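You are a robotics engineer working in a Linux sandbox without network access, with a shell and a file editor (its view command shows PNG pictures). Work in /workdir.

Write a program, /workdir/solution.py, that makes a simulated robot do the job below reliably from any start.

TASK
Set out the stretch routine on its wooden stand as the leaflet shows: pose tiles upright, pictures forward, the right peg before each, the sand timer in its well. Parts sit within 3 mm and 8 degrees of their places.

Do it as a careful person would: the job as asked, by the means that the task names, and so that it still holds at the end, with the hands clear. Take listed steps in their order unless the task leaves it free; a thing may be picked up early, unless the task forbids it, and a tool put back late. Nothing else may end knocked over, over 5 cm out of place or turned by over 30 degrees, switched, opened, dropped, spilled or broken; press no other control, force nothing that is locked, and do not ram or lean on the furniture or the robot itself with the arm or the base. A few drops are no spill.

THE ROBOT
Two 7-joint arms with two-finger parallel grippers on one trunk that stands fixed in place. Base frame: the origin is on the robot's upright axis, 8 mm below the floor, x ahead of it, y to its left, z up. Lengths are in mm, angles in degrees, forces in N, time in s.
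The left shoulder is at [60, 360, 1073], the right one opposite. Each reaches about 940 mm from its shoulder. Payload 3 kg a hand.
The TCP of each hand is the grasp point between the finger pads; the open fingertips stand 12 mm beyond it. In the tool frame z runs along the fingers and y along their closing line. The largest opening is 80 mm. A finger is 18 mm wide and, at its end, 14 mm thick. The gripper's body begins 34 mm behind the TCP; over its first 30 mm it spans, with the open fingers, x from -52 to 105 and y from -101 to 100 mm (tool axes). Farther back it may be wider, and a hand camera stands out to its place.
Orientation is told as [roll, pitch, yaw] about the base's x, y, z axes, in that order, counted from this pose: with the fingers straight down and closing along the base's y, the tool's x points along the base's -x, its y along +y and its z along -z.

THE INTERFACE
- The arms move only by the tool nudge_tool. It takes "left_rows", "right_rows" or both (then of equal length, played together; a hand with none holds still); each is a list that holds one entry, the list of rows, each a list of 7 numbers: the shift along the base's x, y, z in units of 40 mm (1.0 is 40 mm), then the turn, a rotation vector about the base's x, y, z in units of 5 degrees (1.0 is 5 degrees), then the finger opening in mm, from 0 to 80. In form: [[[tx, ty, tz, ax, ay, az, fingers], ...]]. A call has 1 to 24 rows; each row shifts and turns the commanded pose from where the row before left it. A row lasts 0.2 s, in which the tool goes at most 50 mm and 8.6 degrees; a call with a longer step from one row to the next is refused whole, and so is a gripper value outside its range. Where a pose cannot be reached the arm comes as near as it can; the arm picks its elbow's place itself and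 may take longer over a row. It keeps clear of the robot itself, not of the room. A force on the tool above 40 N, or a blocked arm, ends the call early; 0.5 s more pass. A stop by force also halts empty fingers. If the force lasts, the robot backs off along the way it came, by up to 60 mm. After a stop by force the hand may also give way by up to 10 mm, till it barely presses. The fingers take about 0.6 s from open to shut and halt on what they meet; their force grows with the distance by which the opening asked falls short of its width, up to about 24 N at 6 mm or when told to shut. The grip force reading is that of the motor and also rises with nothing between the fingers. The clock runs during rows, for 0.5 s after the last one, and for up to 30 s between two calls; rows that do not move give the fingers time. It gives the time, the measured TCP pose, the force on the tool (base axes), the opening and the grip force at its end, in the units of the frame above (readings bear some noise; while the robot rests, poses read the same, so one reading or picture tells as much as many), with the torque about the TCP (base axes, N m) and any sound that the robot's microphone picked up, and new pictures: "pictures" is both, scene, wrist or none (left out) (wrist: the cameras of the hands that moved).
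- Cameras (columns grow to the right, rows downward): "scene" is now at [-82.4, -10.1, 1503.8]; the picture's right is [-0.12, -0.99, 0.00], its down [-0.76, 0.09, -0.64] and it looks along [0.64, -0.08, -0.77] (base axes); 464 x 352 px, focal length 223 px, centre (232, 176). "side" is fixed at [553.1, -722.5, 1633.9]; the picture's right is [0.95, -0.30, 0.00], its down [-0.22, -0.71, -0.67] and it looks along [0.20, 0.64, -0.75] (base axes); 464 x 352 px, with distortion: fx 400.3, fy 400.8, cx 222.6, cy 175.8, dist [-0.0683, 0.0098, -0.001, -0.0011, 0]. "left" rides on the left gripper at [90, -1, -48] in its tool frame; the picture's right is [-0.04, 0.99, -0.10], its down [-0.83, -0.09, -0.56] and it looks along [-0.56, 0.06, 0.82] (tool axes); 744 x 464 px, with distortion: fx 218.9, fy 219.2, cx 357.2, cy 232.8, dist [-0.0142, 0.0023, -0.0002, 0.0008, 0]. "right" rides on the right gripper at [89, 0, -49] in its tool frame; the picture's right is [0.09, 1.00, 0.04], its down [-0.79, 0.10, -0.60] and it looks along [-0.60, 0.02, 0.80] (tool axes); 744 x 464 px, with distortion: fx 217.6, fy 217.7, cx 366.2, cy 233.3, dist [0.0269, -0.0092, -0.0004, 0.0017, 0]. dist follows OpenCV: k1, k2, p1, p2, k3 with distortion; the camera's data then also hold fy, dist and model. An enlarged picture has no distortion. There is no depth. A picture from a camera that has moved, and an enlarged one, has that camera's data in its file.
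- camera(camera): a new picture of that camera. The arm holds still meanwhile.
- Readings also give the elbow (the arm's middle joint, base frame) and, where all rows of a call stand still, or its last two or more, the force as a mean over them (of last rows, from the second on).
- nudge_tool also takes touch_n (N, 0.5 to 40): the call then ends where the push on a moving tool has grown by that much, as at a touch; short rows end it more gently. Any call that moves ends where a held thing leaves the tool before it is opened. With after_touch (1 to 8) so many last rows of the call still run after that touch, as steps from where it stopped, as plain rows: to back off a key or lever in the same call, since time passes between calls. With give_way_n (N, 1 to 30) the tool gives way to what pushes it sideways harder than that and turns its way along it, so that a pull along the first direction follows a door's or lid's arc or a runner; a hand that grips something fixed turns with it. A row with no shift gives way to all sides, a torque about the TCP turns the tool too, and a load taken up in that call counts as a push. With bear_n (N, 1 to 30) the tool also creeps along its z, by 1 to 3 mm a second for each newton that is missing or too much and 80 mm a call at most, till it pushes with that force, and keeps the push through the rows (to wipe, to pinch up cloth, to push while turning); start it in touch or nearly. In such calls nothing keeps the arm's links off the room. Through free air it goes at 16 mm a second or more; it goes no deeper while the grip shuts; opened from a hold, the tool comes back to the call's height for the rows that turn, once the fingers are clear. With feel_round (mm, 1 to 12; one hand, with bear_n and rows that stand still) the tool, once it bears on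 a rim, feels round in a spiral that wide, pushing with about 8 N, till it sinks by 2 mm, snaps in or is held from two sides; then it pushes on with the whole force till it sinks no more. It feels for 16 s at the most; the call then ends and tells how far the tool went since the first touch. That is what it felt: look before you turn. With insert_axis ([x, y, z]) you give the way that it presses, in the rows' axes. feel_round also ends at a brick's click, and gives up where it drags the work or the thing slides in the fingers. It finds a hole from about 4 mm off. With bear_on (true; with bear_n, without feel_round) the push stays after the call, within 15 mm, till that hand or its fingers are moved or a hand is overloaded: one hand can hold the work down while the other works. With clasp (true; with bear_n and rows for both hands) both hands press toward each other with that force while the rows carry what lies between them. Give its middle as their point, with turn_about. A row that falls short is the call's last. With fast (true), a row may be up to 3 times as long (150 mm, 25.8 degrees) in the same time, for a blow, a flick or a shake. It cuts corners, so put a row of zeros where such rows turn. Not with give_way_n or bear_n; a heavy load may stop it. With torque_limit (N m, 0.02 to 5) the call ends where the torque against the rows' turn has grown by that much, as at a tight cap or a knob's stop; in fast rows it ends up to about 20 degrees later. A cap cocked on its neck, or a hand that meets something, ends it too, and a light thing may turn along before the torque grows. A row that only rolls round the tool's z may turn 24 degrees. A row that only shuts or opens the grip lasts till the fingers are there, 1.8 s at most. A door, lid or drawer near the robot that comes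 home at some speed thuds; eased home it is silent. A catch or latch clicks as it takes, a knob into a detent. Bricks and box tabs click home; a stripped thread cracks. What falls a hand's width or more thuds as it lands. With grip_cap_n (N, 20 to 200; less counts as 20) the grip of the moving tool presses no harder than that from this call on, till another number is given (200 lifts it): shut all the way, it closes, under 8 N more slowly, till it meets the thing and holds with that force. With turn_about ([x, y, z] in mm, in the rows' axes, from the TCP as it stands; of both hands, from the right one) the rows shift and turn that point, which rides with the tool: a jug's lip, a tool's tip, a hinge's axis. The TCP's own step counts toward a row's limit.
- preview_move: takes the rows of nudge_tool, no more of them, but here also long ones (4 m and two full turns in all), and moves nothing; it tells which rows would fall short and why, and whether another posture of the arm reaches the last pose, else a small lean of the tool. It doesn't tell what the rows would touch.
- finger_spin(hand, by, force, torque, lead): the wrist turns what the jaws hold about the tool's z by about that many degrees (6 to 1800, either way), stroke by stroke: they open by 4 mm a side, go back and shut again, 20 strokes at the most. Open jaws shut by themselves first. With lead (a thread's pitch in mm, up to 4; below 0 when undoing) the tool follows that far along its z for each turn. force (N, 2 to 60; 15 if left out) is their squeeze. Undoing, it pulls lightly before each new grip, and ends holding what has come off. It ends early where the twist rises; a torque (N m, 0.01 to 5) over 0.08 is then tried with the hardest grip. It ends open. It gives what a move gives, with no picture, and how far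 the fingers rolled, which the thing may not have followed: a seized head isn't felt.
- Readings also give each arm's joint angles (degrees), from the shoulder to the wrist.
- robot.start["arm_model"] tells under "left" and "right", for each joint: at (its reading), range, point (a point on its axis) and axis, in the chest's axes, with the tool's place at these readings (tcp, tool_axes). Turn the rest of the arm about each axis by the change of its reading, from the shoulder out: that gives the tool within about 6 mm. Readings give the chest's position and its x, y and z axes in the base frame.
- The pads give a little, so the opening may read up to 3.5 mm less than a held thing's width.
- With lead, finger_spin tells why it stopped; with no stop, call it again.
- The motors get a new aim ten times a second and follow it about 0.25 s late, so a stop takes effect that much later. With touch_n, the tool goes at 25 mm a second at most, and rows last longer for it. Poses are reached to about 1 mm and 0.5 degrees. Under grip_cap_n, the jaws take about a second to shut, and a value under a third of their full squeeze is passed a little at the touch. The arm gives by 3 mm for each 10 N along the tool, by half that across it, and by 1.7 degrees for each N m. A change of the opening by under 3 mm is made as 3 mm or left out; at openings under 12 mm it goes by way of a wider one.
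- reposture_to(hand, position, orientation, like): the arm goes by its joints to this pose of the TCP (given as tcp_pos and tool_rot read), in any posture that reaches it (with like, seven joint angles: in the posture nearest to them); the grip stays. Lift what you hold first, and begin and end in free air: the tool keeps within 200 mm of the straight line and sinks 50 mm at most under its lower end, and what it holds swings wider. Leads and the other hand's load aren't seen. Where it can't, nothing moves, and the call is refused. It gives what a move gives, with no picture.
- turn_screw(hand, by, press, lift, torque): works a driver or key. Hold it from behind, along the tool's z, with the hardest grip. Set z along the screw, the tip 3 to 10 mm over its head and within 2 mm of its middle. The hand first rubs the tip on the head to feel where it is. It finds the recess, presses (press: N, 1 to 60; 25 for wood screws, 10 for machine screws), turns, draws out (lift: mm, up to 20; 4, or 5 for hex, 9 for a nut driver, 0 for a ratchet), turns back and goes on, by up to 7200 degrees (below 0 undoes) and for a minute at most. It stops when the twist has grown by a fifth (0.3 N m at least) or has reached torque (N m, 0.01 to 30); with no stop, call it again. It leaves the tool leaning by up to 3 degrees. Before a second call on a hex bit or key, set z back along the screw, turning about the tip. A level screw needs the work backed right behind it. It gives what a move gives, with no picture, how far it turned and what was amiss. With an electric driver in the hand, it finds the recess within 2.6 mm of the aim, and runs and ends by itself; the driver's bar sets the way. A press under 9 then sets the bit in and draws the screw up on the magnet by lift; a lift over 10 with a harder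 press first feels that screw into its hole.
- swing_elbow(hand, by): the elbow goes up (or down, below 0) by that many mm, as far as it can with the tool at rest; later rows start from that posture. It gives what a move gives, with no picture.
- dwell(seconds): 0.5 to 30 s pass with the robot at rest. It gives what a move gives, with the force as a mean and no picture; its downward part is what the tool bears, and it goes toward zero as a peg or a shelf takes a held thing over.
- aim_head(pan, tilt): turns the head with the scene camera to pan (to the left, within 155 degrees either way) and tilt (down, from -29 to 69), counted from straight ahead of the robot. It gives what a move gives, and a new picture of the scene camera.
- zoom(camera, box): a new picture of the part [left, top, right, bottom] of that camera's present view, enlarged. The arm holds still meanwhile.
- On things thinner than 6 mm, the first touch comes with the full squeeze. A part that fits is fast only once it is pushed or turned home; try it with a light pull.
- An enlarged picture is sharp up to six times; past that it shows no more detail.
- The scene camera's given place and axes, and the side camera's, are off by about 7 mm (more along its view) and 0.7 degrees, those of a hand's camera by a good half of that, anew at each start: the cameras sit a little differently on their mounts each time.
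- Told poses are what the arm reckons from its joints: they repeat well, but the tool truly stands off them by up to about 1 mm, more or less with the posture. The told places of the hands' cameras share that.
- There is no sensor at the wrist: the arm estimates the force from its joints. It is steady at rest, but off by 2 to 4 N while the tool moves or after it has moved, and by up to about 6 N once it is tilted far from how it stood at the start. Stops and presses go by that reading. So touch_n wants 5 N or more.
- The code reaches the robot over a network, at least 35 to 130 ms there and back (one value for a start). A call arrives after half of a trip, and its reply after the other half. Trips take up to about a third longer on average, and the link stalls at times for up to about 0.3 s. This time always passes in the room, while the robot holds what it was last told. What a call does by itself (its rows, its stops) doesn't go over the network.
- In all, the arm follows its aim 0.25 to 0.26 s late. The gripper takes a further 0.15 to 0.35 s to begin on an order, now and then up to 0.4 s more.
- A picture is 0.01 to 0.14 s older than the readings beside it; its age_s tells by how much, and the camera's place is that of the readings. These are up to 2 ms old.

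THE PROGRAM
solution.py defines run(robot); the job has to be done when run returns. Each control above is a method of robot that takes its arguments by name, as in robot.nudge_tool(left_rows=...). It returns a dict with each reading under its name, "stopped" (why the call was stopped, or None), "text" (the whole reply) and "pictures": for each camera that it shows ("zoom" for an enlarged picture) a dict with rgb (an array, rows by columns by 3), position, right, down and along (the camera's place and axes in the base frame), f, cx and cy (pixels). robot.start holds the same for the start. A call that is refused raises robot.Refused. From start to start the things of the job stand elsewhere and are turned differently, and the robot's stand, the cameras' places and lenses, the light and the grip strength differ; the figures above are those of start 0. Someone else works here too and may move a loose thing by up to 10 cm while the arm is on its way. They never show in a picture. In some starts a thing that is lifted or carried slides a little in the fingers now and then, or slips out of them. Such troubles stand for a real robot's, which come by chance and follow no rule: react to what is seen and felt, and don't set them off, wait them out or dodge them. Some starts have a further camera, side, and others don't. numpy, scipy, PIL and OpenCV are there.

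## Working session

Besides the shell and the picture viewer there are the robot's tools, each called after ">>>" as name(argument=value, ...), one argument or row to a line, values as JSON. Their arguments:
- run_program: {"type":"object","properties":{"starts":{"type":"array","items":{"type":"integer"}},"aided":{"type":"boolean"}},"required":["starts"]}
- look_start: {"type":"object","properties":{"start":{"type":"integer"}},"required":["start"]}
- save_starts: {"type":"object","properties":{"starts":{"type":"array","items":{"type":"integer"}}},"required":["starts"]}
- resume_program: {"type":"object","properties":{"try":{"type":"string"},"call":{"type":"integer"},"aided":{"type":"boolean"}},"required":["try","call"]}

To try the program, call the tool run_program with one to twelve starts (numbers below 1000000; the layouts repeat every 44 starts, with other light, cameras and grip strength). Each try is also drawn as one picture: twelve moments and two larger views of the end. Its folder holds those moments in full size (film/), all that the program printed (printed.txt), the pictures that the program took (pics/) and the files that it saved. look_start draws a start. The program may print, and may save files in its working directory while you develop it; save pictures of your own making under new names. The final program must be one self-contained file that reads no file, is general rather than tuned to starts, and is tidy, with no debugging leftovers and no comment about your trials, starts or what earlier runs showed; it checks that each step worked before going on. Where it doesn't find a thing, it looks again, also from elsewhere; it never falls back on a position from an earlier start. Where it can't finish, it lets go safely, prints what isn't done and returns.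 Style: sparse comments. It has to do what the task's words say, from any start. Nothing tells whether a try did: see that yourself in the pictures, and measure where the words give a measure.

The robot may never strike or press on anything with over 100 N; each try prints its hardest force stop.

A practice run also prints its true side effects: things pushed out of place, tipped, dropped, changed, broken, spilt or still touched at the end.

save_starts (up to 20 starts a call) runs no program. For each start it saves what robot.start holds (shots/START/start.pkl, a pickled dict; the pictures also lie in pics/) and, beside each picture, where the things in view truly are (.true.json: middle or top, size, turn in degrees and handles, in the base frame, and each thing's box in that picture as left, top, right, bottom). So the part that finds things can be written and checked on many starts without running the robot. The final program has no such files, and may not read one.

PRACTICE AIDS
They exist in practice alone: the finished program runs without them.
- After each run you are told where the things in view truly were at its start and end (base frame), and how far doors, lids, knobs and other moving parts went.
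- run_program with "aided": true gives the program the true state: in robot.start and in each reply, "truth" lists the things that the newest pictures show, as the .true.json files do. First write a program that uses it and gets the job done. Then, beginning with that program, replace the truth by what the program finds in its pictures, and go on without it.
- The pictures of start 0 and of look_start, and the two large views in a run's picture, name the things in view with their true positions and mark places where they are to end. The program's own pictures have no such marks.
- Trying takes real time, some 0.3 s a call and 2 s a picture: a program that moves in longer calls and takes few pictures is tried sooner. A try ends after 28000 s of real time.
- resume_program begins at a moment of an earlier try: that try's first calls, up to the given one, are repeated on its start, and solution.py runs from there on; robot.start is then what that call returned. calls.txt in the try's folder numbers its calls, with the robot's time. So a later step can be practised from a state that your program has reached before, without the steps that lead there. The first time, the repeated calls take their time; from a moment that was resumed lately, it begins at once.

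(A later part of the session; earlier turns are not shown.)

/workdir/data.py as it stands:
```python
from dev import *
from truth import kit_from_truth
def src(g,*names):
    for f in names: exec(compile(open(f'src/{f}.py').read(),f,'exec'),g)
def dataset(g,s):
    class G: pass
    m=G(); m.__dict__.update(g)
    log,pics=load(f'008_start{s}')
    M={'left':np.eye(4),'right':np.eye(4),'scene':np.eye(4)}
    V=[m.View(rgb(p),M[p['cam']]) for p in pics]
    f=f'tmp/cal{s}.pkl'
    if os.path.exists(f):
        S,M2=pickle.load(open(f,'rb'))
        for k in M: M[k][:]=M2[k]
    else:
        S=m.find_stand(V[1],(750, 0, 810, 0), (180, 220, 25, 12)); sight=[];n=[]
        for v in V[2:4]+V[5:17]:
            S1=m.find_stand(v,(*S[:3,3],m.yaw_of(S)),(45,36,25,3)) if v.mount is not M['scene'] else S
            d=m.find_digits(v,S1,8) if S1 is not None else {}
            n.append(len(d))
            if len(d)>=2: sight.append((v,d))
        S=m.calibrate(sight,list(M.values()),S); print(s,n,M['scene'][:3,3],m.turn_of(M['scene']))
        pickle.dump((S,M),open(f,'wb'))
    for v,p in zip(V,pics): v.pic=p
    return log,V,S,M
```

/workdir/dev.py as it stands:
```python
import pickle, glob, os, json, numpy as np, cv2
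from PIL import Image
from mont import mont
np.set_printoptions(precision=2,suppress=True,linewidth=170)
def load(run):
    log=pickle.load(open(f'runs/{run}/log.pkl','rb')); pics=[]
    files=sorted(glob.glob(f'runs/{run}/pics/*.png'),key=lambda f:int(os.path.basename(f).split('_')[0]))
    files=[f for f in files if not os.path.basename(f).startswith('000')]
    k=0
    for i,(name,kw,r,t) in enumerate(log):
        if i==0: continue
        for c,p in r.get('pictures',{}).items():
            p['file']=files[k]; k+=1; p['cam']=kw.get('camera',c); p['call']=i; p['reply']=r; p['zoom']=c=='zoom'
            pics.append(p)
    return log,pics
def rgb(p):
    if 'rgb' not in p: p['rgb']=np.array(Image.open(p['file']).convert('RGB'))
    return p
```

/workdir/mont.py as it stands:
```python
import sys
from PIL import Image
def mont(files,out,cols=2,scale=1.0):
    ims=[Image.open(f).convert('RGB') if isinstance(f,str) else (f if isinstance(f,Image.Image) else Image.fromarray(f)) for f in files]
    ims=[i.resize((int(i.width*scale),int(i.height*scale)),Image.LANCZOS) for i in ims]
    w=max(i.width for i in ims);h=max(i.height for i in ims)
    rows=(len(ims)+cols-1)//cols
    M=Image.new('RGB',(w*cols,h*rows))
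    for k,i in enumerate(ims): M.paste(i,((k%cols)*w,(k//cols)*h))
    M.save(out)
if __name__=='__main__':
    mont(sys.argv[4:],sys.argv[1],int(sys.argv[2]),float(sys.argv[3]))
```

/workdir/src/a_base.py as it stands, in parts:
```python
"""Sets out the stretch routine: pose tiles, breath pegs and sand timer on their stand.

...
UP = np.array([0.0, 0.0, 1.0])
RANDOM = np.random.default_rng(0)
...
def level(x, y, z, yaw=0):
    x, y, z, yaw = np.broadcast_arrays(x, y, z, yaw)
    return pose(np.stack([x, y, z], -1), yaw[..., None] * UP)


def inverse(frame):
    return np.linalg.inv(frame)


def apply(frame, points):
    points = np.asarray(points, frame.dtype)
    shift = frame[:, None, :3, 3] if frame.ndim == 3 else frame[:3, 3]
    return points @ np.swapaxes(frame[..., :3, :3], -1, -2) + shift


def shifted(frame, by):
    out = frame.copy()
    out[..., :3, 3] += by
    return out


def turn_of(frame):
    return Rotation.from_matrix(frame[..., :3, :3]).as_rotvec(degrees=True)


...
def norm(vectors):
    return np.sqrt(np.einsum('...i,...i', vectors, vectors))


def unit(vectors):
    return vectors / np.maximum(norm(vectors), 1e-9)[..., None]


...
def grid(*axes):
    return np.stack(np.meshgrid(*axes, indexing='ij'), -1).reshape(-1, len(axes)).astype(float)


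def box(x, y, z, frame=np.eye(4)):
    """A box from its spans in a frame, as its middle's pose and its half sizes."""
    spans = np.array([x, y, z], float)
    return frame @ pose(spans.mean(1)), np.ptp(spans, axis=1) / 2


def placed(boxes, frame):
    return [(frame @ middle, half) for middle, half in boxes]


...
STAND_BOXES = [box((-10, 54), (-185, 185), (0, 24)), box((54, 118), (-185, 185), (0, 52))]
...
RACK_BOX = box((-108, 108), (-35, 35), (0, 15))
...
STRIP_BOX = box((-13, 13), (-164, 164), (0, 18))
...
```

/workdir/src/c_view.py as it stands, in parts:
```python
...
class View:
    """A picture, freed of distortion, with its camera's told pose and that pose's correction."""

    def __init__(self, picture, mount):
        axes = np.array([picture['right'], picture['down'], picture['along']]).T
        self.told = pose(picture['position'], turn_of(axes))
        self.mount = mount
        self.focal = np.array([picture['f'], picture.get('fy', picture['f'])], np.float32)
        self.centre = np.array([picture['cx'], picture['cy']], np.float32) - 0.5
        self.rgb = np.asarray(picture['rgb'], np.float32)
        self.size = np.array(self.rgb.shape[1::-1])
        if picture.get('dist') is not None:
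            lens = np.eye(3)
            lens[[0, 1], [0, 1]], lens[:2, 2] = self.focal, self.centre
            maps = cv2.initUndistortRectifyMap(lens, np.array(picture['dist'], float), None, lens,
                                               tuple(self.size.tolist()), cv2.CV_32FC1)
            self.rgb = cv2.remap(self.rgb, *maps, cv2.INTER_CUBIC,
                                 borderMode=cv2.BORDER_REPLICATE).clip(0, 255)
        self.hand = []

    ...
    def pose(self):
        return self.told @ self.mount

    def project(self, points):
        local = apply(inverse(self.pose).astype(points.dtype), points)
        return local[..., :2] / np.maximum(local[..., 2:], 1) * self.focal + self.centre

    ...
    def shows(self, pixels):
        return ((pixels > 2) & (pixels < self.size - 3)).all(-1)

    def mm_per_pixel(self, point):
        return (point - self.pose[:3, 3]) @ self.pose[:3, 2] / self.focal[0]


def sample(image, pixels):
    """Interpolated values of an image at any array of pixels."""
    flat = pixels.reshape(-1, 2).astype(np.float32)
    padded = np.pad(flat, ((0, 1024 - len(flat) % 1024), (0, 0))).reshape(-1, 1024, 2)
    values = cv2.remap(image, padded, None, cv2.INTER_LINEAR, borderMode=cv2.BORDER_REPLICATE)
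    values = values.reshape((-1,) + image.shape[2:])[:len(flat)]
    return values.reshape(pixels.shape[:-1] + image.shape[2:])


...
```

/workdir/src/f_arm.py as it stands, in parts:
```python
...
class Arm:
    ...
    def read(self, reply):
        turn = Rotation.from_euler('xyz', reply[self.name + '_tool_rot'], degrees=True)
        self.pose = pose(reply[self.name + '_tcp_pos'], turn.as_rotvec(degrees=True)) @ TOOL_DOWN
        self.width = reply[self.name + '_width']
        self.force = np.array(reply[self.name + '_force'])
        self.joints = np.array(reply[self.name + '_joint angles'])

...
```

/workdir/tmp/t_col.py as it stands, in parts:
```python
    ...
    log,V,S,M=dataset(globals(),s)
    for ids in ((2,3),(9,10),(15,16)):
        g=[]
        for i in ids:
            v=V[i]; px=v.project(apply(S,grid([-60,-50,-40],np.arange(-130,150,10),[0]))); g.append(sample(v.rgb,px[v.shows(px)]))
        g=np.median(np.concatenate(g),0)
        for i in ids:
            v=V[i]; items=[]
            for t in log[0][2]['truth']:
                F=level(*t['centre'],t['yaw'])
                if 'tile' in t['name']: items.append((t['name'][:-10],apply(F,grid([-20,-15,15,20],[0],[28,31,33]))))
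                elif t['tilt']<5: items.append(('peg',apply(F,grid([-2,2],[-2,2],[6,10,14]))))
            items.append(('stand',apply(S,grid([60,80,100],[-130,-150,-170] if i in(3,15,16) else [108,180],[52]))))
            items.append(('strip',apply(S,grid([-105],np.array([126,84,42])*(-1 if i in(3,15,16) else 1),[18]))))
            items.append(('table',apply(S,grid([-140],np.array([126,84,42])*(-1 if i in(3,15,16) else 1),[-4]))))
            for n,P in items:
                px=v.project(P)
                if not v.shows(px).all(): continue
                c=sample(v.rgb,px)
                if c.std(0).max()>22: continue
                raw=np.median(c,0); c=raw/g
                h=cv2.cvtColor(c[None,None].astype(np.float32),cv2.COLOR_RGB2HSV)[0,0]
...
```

View /workdir/tmp/a.png

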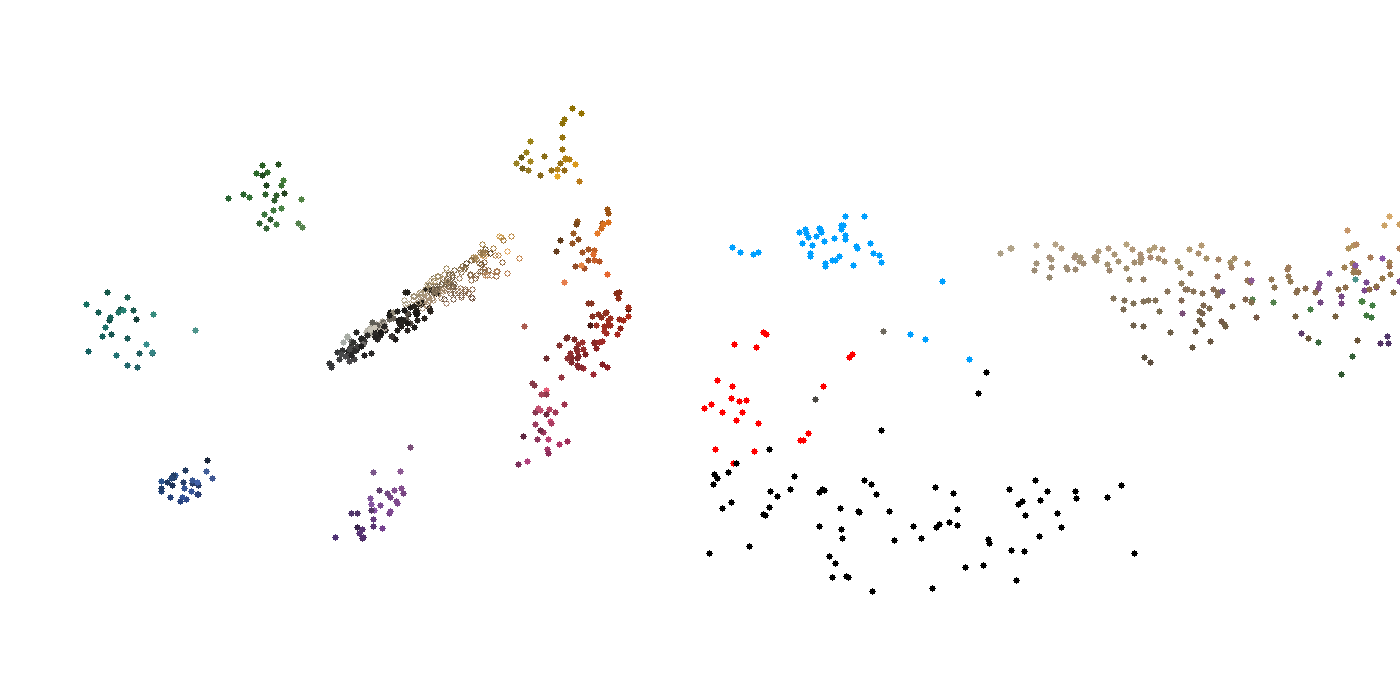

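```bash
cd /workdir && cat > src/b_parts.py <<'EOF'


# ---------------------------------------------------------------- parts and hands as solids

# Ranges of hue, saturation and value, in pictures scaled so that the grey mat is (1, 1, 1).
COLOURS = {
    'pink': ((-35, -9), (0.45, 1), (0.5, 4)), 'orange': ((15, 31), (0.64, 1), (0.5, 4)),
    'yellow': ((38, 54), (0.7, 1), (0.5, 4)), 'green': ((90, 138), (0.35, 1), (0.3, 4)),
    'teal': ((153, 192), (0.4, 1), (0.3, 4)), 'blue': ((205, 238), (0.38, 1), (0.3, 4)),
    'purple': ((256, 306), (0.32, 1), (0.3, 4)), 'grey': ((-180, 180), (0, 0.2), (0.3, 1.1)),
    'red': ((-8, 13), (0.58, 1), (0.5, 4)), 'white': ((-180, 180), (0, 0.17), (1.15, 4)),
    'black': ((-180, 180), (0, 0.35), (0, 0.52)), 'steel': ((-180, 180), (0, 0.4), (0, 4))}
TILE_COLOURS, PEG_COLOURS = list(COLOURS)[:8], list(COLOURS)[8:11]


def lathe(*profile):
    turns = np.radians(np.arange(0, 360, 20))
    return np.array([(r * np.cos(t), r * np.sin(t), z) for r, z in profile for t in turns])


def edge_points(corners, spacing):
    """Points on a convex solid's edges, each with the edge's way and its two faces' normals."""
    hull = ConvexHull(corners)
    normals = hull.equations[:, :3]
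    for face, neighbours in enumerate(hull.neighbors):
        for other in neighbours:
            if other > face and normals[face] @ normals[other] < 0.999:
                start, end = corners[np.intersect1d(hull.simplices[face], hull.simplices[other])]
                count = max(1, round(norm(end - start) / spacing))
                for share in (np.arange(count) + 0.5) / count:
                    yield (start + share * (end - start), unit(end - start),
                           normals[face], normals[other], corners.mean(0))


class Kind:
    """A part's shape, as convex solids from the foot up; the last one is the one to hold."""

    def __init__(self, name, solids, spacing, depth, spins, rests):
        self.name, self.depth, self.rests = name, depth, rests
        self.spins = level(0, 0, 0, np.arange(spins) * 360 / spins)
        self.corners = np.concatenate(solids)
        self.boxes = [box(*zip(solid.min(0), solid.max(0))) for solid in solids]
        self.heart, self.half = self.boxes[-1][0][:3, 3], self.boxes[-1][1]
        edges = [list(edge_points(solid, spacing)) for solid in solids]
        self.edges = np.concatenate(edges).astype(np.float32).transpose(1, 0, 2)
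        self.lower = np.arange(self.edges.shape[1])[::-1] >= len(edges[-1])


TILE = Kind('tile', [grid((-4, 4), (-26, 26), (0, 72))], spacing=5, depth=16, spins=1,
            rests=[pose(), pose((-36, 0, 4), (0, 90, 0)), pose((0, 36, 26), (90, 0, 0))])
PEG = Kind('peg', [lathe((3, 0), (4, 1), (4, 14)), lathe((7, 14), (7, 32), (5, 34))],
           spacing=2.5, depth=14, spins=24,
           rests=[pose(), pose((-24, 0, 7), (0, 90, 0)), pose((-23.2, 0, 3.6), (0, 76, 0))])
TIMER = Kind('sand timer', [lathe((12.5, 0), (12.5, 20)), lathe((12.5, 66), (12.5, 86))],
             spacing=4, depth=14, spins=24, rests=[pose(), pose((-76, 0, 12.5), (0, 90, 0))])


@dataclass(eq=False)
class Part:
    kind: Kind
    colour: str
    pose: np.ndarray = None

    def __str__(self):
        return f'{self.colour} {self.kind.name}'


def finger_boxes(opening):
    boxes = []
    for turn in (0, 180):
        pad = level(0, 0, 0, turn) @ pose((0, opening / 2, 0))
        boxes += [box((-9, 9), (0, 14), (-7, 12), pad),
                  box((-10, 10), (-7, 7), (-38, 0), pad @ pose((0, 8, 0), (24, 0, 0)))]
    return boxes


PALM_BOXES = [box((-21, 21), (-104, 104), (-56, -34)), box((-31, 31), (-104, 104), (-100, -56)),
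              box((-53, -21), (-22, 22), (-76, -36)), box((-55, 55), (-55, 55), (-230, -100))]
CAMERA_BOXES = [box((76, 116), (-17, 17), (-78, -36)), box((21, 76), (-12, 12), (-90, -52))]


def gaps(frames, boxes, obstacles, within):
    """For boxes riding on each of the frames, the gaps to obstacles that are less than within.

    Gives the index of each gap's frame, and the gap by the separating axis test.
    """
    fixed, fixed_half = (np.array(column, np.float32) for column in zip(*obstacles))
    fixed_extent = np.einsum('oij,oj->oi', abs(fixed[:, :3, :3]), fixed_half)
    indices, widths = [], []
    for middle, half in boxes:
        moving, half = (frames @ middle).astype(np.float32), half.astype(np.float32)
        apart = fixed[:, :3, 3] - moving[:, None, :3, 3]
        extent = abs(moving[:, :3, :3]) @ half + within
        index, other = np.nonzero((abs(apart) < extent[:, None] + fixed_extent).all(-1))
        a, b = (frame[:, :3, :3].transpose(0, 2, 1) for frame in (moving[index], fixed[other]))
        crossed = np.cross(a[:, :, None], b[:, None]).reshape(-1, 9, 3)
        axes = np.concatenate([a, b, unit(crossed + np.float32(1e-5))], 1)
        spans = np.concatenate([a * half[:, None], b * fixed_half[other, :, None]], 1)
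        width = (abs(axes @ apart[index, other, :, None])[..., 0]
                 - abs(axes @ spans.transpose(0, 2, 1)).sum(-1)).max(-1)
        indices.append(index[width < within])
        widths.append(width[width < within])
    return np.concatenate(indices), np.concatenate(widths)
EOF
python - <<'EOF'
s=open('/workdir/src/c_view.py').read()
s=s.replace('''    def __init__(self, picture, mount):
        axes''','''    def __init__(self, picture, camera):
        axes''').replace("        self.mount = mount\n","        self.camera = camera\n").replace("self.told @ self.mount","self.told @ self.camera.mount")
s=s.replace('''"""A picture, freed of distortion, with its camera's told pose and that pose's correction."""''','''"""A picture, freed of distortion."""''')
s=s.replace('''

def sample(image''','''
    def colours(self, pixels):
        return sample(self.rgb, pixels) / self.camera.grey

    def sees(self, points, blockers):
        """Which of the points lie in the picture with neither the hand nor a blocker before them."""
        eye = self.pose[:3, 3].astype(np.float32)
        rays = (points - eye).astype(np.float32)
        ranges = norm(rays)
        rays /= ranges[:, None]
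        seen = self.shows(self.project(points))
        for middle, half in self.hand + blockers:
            toward = (middle[:3, 3] - eye).astype(np.float32)
            grazing = toward @ toward - half @ half
            near = np.nonzero(seen & (rays @ toward > (grazing ** 0.5 if grazing > 0 else -1e9)))[0]
            if len(near):
                slowness = 1 / (middle[:3, :3].T @ rays[near].T + 1e-9)
                at = (toward @ middle[:3, :3])[:, None] * slowness
                spread = half[:, None] * abs(slowness)
                enter, leave = (at - spread).max(0), (at + spread).min(0)
                seen[near] = (enter > leave) | (leave < 0) | (enter > ranges[near] - 2)
        return seen


class Camera:
    """A camera with the correction of its told pose and the colour that the grey mat has in it."""

    def __init__(self, robot, name):
        self.robot, self.name = robot, name
        self.mount = np.eye(4)
        self.grey = np.ones(3, np.float32)

    def look(self):
        return View(self.robot.camera(camera=self.name)['pictures'][self.name], self)

    def zoom(self, view, points):
        """An enlarged picture of the points; view is what the camera shows at present."""
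        pixels = view.project(points).clip(0, view.size)
        half = max(np.ptp(pixels, axis=0) / view.size).clip(1 / 6, 1) * view.size / 2
        middle = ((pixels.min(0) + pixels.max(0)) / 2).clip(half, view.size - half)
        frame = np.r_[middle - half, middle + half].round().astype(int).tolist()
        enlarged = View(self.robot.zoom(camera=self.name, box=frame)['pictures']['zoom'], self)
        enlarged.hand = view.hand
        return enlarged


def sample(image''')
open('/workdir/src/c_view.py','w').write(s)
s=open('/workdir/data.py').read()
s=s.replace("M={'left':np.eye(4),'right':np.eye(4),'scene':np.eye(4)}","C={k:m.Camera(None,k) for k in('left','right','scene')}; M={k:c.mount for k,c in C.items()}").replace("M[p['cam']])","C[p['cam']])").replace("v.mount is not","v.camera.mount is not")
s=s.replace("    return log,V,S,M","""    for ids in ((2,3),(9,10),(15,16)):
        px=[(V[i],V[i].project(m.apply(S,m.grid([-60,-50,-40],np.arange(-130,150,10),[0])))) for i in ids]
        V[ids[0]].camera.grey=np.median(np.concatenate([m.sample(v.rgb,p[v.shows(p)]) for v,p in px]),0)
    for v,p in zip(V,pics):
        n=p['cam']
        if n!='scene':
            r=p['reply']; T=m.pose(r[n+'_tcp_pos'],m.Rotation.from_euler('xyz',r[n+'_tool_rot'],degrees=True).as_rotvec(degrees=True))@np.diag([-1.,1,-1,1])
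            v.hand=m.placed(m.finger_boxes(r[n+'_width'])+m.PALM_BOXES,T); v.tool=T
    return log,V,S,M
def draw_boxes(g,v,boxes,im=None,col=(0,255,0),k=1):
    im=cv2.resize(v.rgb.astype(np.uint8),None,fx=k,fy=k,interpolation=cv2.INTER_CUBIC) if im is None else im
    c=g['grid']((-1,1),(-1,1),(-1,1))
    for m,h in boxes:
        P=g['apply'](m,c*h)
        for i in range(8):
            for j in range(i):
                if abs(c[i]-c[j]).sum()==2:
                    L=np.linspace(P[i],P[j],20); L=L[(L-v.pose[:3,3])@v.pose[:3,2]>8]
                    if len(L)>1: cv2.polylines(im,[(((v.project(L)+.5)*k-.5)*8).round().astype(np.int32)],False,col,1,cv2.LINE_AA,3)
    return im""")
open('/workdir/data.py','w').write(s)
EOF
cat > src/d_see.py <<'EOF'


# ---------------------------------------------------------------- seeing the parts

def likeness(samples, colour):
    """How well each sample fits a named colour, from 0 to 1."""
    low, high = np.array(COLOURS[colour], np.float32).T
    hsv = cv2.cvtColor(np.pad(samples.reshape(1, -1, 3), ((0, 0), (1, 0), (0, 0))),
                       cv2.COLOR_RGB2HSV)[0, 1:]
    hsv[:, 0] = (hsv[:, 0] - low[0] + 180) % 360 + low[0] - 180 if low[0] > -180 else 0
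    off = (hsv - hsv.clip(low, high)) / np.float32((6, 0.08, 0.17))
    return np.exp(-norm(off) ** 2 / 2).reshape(samples.shape[:-1])


class Outline:
    """The points of a part's outline that a view shows, for many poses at once."""

    def __init__(self, part, poses, view, blockers):
        kind, poses = part.kind, poses.astype(np.float32)
        points, ways, first, second, middles = kind.edges
        eyes = np.einsum('nji,nj->ni', poses[:, :3, :3],
                         view.pose[:3, 3].astype(np.float32) - poses[:, :3, 3])
        facing = [eyes @ normals.T > np.sum(normals * points, -1) for normals in (first, second)]
        index, edge = np.nonzero(facing[0] != facing[1])
        sight = eyes[index] - points[edge]
        # The upper solid hides those points of the lower one whose line of sight meets its base.
        rise = (kind.heart[2] - kind.half[2] - points[edge, 2]) / np.maximum(sight[:, 2], 1e-3)
        covered = norm(points[edge, :2] + sight[:, :2] * rise[:, None]) < kind.half[0] + 0.3
        at = np.einsum('nij,nj->ni', poses[index, :3, :3], points[edge]) + poses[index, :3, 3]
        seen = view.sees(at, blockers) & ~(covered & kind.lower[edge])
        self.index, self.points, edge = index[seen], at[seen], edge[seen]
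        outward = unit(np.cross(ways[edge], sight[seen]))
        outward *= np.sign(np.sum(outward * (first + second)[edge], -1))[:, None]
        turns = poses[self.index, :3, :3]
        self.outward = np.einsum('nij,nj->ni', turns, outward)
        self.pixels = view.project(self.points)
        self.per_mm = view.project(self.points + self.outward) - self.pixels
        inward = np.einsum('nij,nj->ni', turns, (middles - points)[edge])
        self.inner = view.project(self.points + 0.6 * inward)
        self.steel = kind.lower[edge] & (kind is PEG)
        self.colour = part.colour

    def likeness(self, samples):
        fit = likeness(samples, self.colour)
        fit[self.steel] = likeness(samples[self.steel], 'steel')
        return fit


def evidence(part, poses, views, blockers, slack=1.5):
    """For each pose, how much of the outline shows as an edge of the part's colour, of how much."""
    hits, counts = np.zeros((2, len(poses)))
    for view in views:
        outline = Outline(part, poses, view, blockers)
        step = outline.per_mm * np.maximum(slack, 1.5 / norm(outline.per_mm))[:, None]
        inside, outside = view.colours(outline.pixels - step), view.colours(outline.pixels + step)
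        contrast = norm(np.log((inside + 0.1) / (outside + 0.1))) ** 2
        fit = outline.likeness(inside) * (0.4 + 0.6 * outline.likeness(view.colours(outline.inner)))
        weight = np.where(outline.steel, 0.4, 1)
        hits += np.bincount(outline.index, weight * fit * contrast / (contrast + 0.05), len(poses))
        counts += np.bincount(outline.index, weight, len(poses))
    return hits, counts


def rating(part, poses, views, blockers, slack=1.5):
    hits, counts = evidence(part, poses, views, blockers, slack)
    return hits / (counts + 20)


def refine(part, start, views, blockers, trust, axes=np.eye(4), reach=3):
    """Fits the outline to the pictures' edges. Trust is how far the part may have shifted along
    and turned about each of the axes."""
    pivot = pose(apply(start, part.kind.heart), turn_of(axes))
    change, current = np.zeros(6), start
    for span in np.geomspace(reach, 0.7, 6):
        normal, pull = np.diag(1 / np.square(trust)), -change / np.square(trust)
        for view in views:
            outline = Outline(part, current[None], view, blockers)
            pixel = 1 / norm(outline.per_mm)[:, None]
            shares = np.linspace(-1, 1, 31)
            offsets = shares * np.maximum(1.5 * span, 2.5 * pixel)
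            width = np.maximum(0.8 * pixel, span / 8)
            deep, inside, outside, far = (
                view.colours(outline.pixels[:, None]
                             + outline.per_mm[:, None] * (offsets + by * width)[..., None])
                for by in (-2.5, -1, 1, 2.5))
            edge = norm(inside - outside) / (0.2 + norm(inside).mean(1, keepdims=True))
            sides = (0.1 + outline.likeness(deep)) * (1 - 0.6 * outline.likeness(far))
            best = np.argmax(edge * sides * (1 - 0.8 * shares ** 2), 1)[:, None]
            peak = (edge + 1e-4) ** 2 * np.exp(
                -((offsets - np.take_along_axis(offsets, best, 1)) / (2.5 * width)) ** 2)
            off = np.sum(peak * offsets, 1) / np.sum(peak, 1)
            strength = np.take_along_axis(edge * sides, best, 1)[:, 0] ** 2
            noise = 0.3 + 0.5 * pixel[:, 0] + span / 4
            weight = strength / (strength + 0.03 ** 2) / (noise ** 2 + 3 * off ** 2)
            outward = outline.outward @ pivot[:3, :3]
            lever = apply(inverse(pivot), outline.points)
            slopes = np.c_[outward, np.radians(np.cross(lever, outward))]
            normal += slopes.T * weight @ slopes
            pull += slopes.T @ (weight * off)
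        change += np.linalg.solve(normal, pull)
        current = pivot @ pose(change[:3], change[3:]) @ inverse(pivot) @ start
    return current


def search(part, spots, rest, tumbled, views, blockers):
    """The best pose of a part that rests in a given way on one of the spots, and its rating."""
    heart = apply(rest, part.kind.heart)
    hearts = spots + UP * (heart[2] + tumbled * RANDOM.uniform(0, 25, (len(spots), 1)))
    fits, counts = np.zeros((2, len(spots)))
    for view in views:
        seen = view.sees(hearts, blockers)
        reach = part.kind.half[1] * 0.7 / view.mm_per_pixel(hearts[seen])[:, None, None]
        pixels = view.project(hearts[seen])[:, None] + reach * grid((-0.5, 0.5), (-0.5, 0.5))
        fits[seen] += likeness(view.colours(pixels), part.colour).mean(1)
        counts += seen
    chance = (fits / (counts + 0.5)) ** 6 + 1e-12
    hearts = hearts[RANDOM.choice(len(hearts), 5000, p=chance / chance.sum())]
    turns = pose(turn=tumbled * RANDOM.normal(0, 25, (len(hearts), 3)))
    turns = level(0, 0, 0, RANDOM.uniform(0, 360, len(hearts))) @ turns
    for spread in (3, 2, 1.2, 0.7, 0):
        poses = pose(hearts) @ turns @ shifted(rest, -heart)
        scores = rating(part, poses, views, blockers, slack=max(spread, 1.5))
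        best = np.argsort(-scores)[:40]
        inside = gaps(poses[best], part.kind.boxes, blockers, within=-4)[0]
        scores[best[inside]] *= 0.5
        parents = best.repeat(20)
        noise = spread * RANDOM.normal(size=(2, len(parents), 3))
        hearts = hearts[parents] + noise[0] * (1, 1, tumbled)
        turns = pose(turn=noise[1] * (tumbled, tumbled, 1) * 4) @ turns[parents]
    best = best[np.argmax(scores[best])]
    return poses[best], scores[best]
EOF
cat > tmp/t_box.py <<'EOF'
import sys; sys.path.insert(0,'.')
from data import *
src(globals(),'a_base','b_parts','c_view','d_see')
ims=[]
for s,i in ((0,9),(3,15)):
    log,V,S,M=dataset(globals(),s)
    B=placed(STAND_BOXES,S)+placed([RACK_BOX],S@pose((0,252,0)))+placed([RACK_BOX],S@pose((0,-252,0)))+placed([STRIP_BOX],S@pose((-105,0,0)))
    ims.append(draw_boxes(globals(),V[i],V[i].hand+B,k=2))
mont(ims,'tmp/a.png',1)
EOF
python tmp/t_box.py
```

```text
Traceback (most recent call last):
  File "/workdir/tmp/t_box.py", line 6, in <module>
    log,V,S,M=dataset(globals(),s)
              ~~~~~~~^^^^^^^^^^^^^
  File "/workdir/data.py", line 31, in dataset
    r=p['reply']; T=m.pose(r[n+'_tcp_pos'],m.Rotation.from_euler('xyz',r[n+'_tool_rot'],degrees=True).as_rotvec(degrees=True))@np.diag([-1.,1,-1,1])
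                           ~^^^^^^^^^^^^^^
KeyError: 'left_tcp_pos'
```

View /workdir/tmp/a.png

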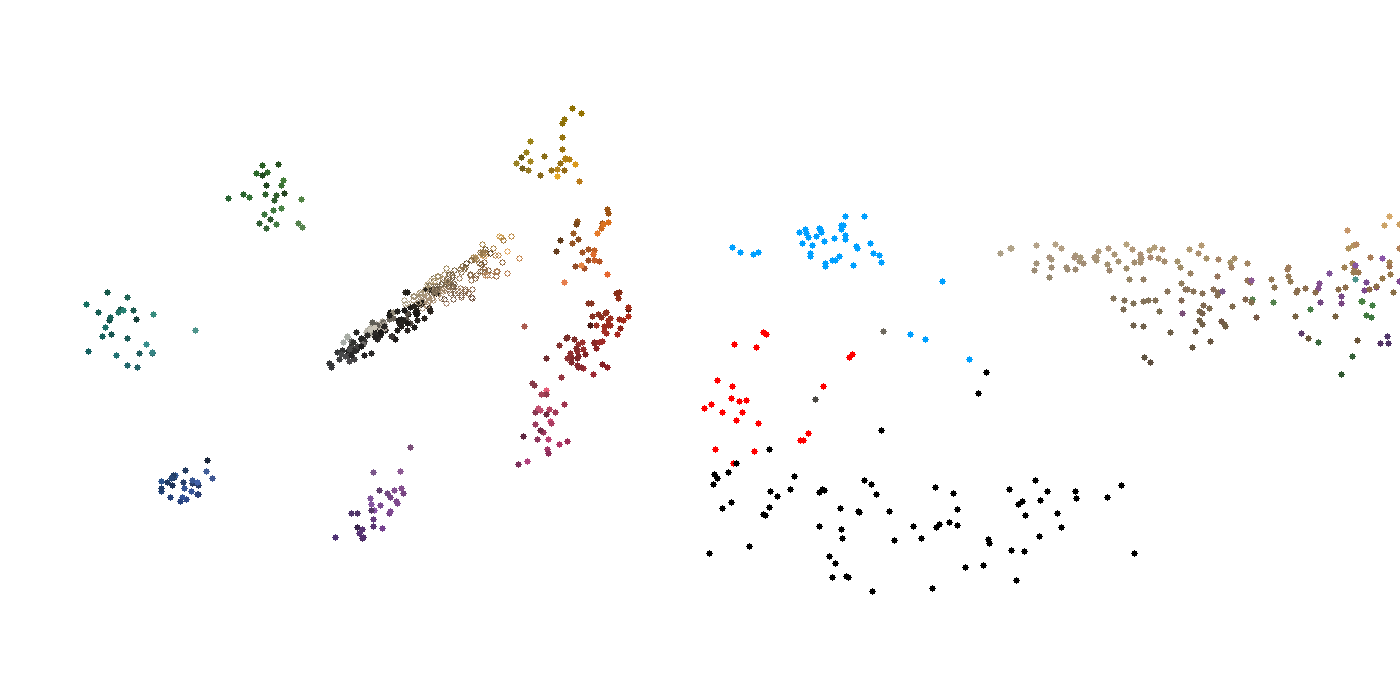

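```bash
cd /workdir && python - <<'EOF'
s=open('dev.py').read()
s=s.replace("        if i==0: continue\n","        if 'left_tcp_pos' in r: last=r\n        if i==0: continue\n").replace("p['reply']=r;","p['reply']={**last,**r};")
open('dev.py','w').write(s)
EOF
python tmp/t_box.py && echo ok
```

```text
ok
```

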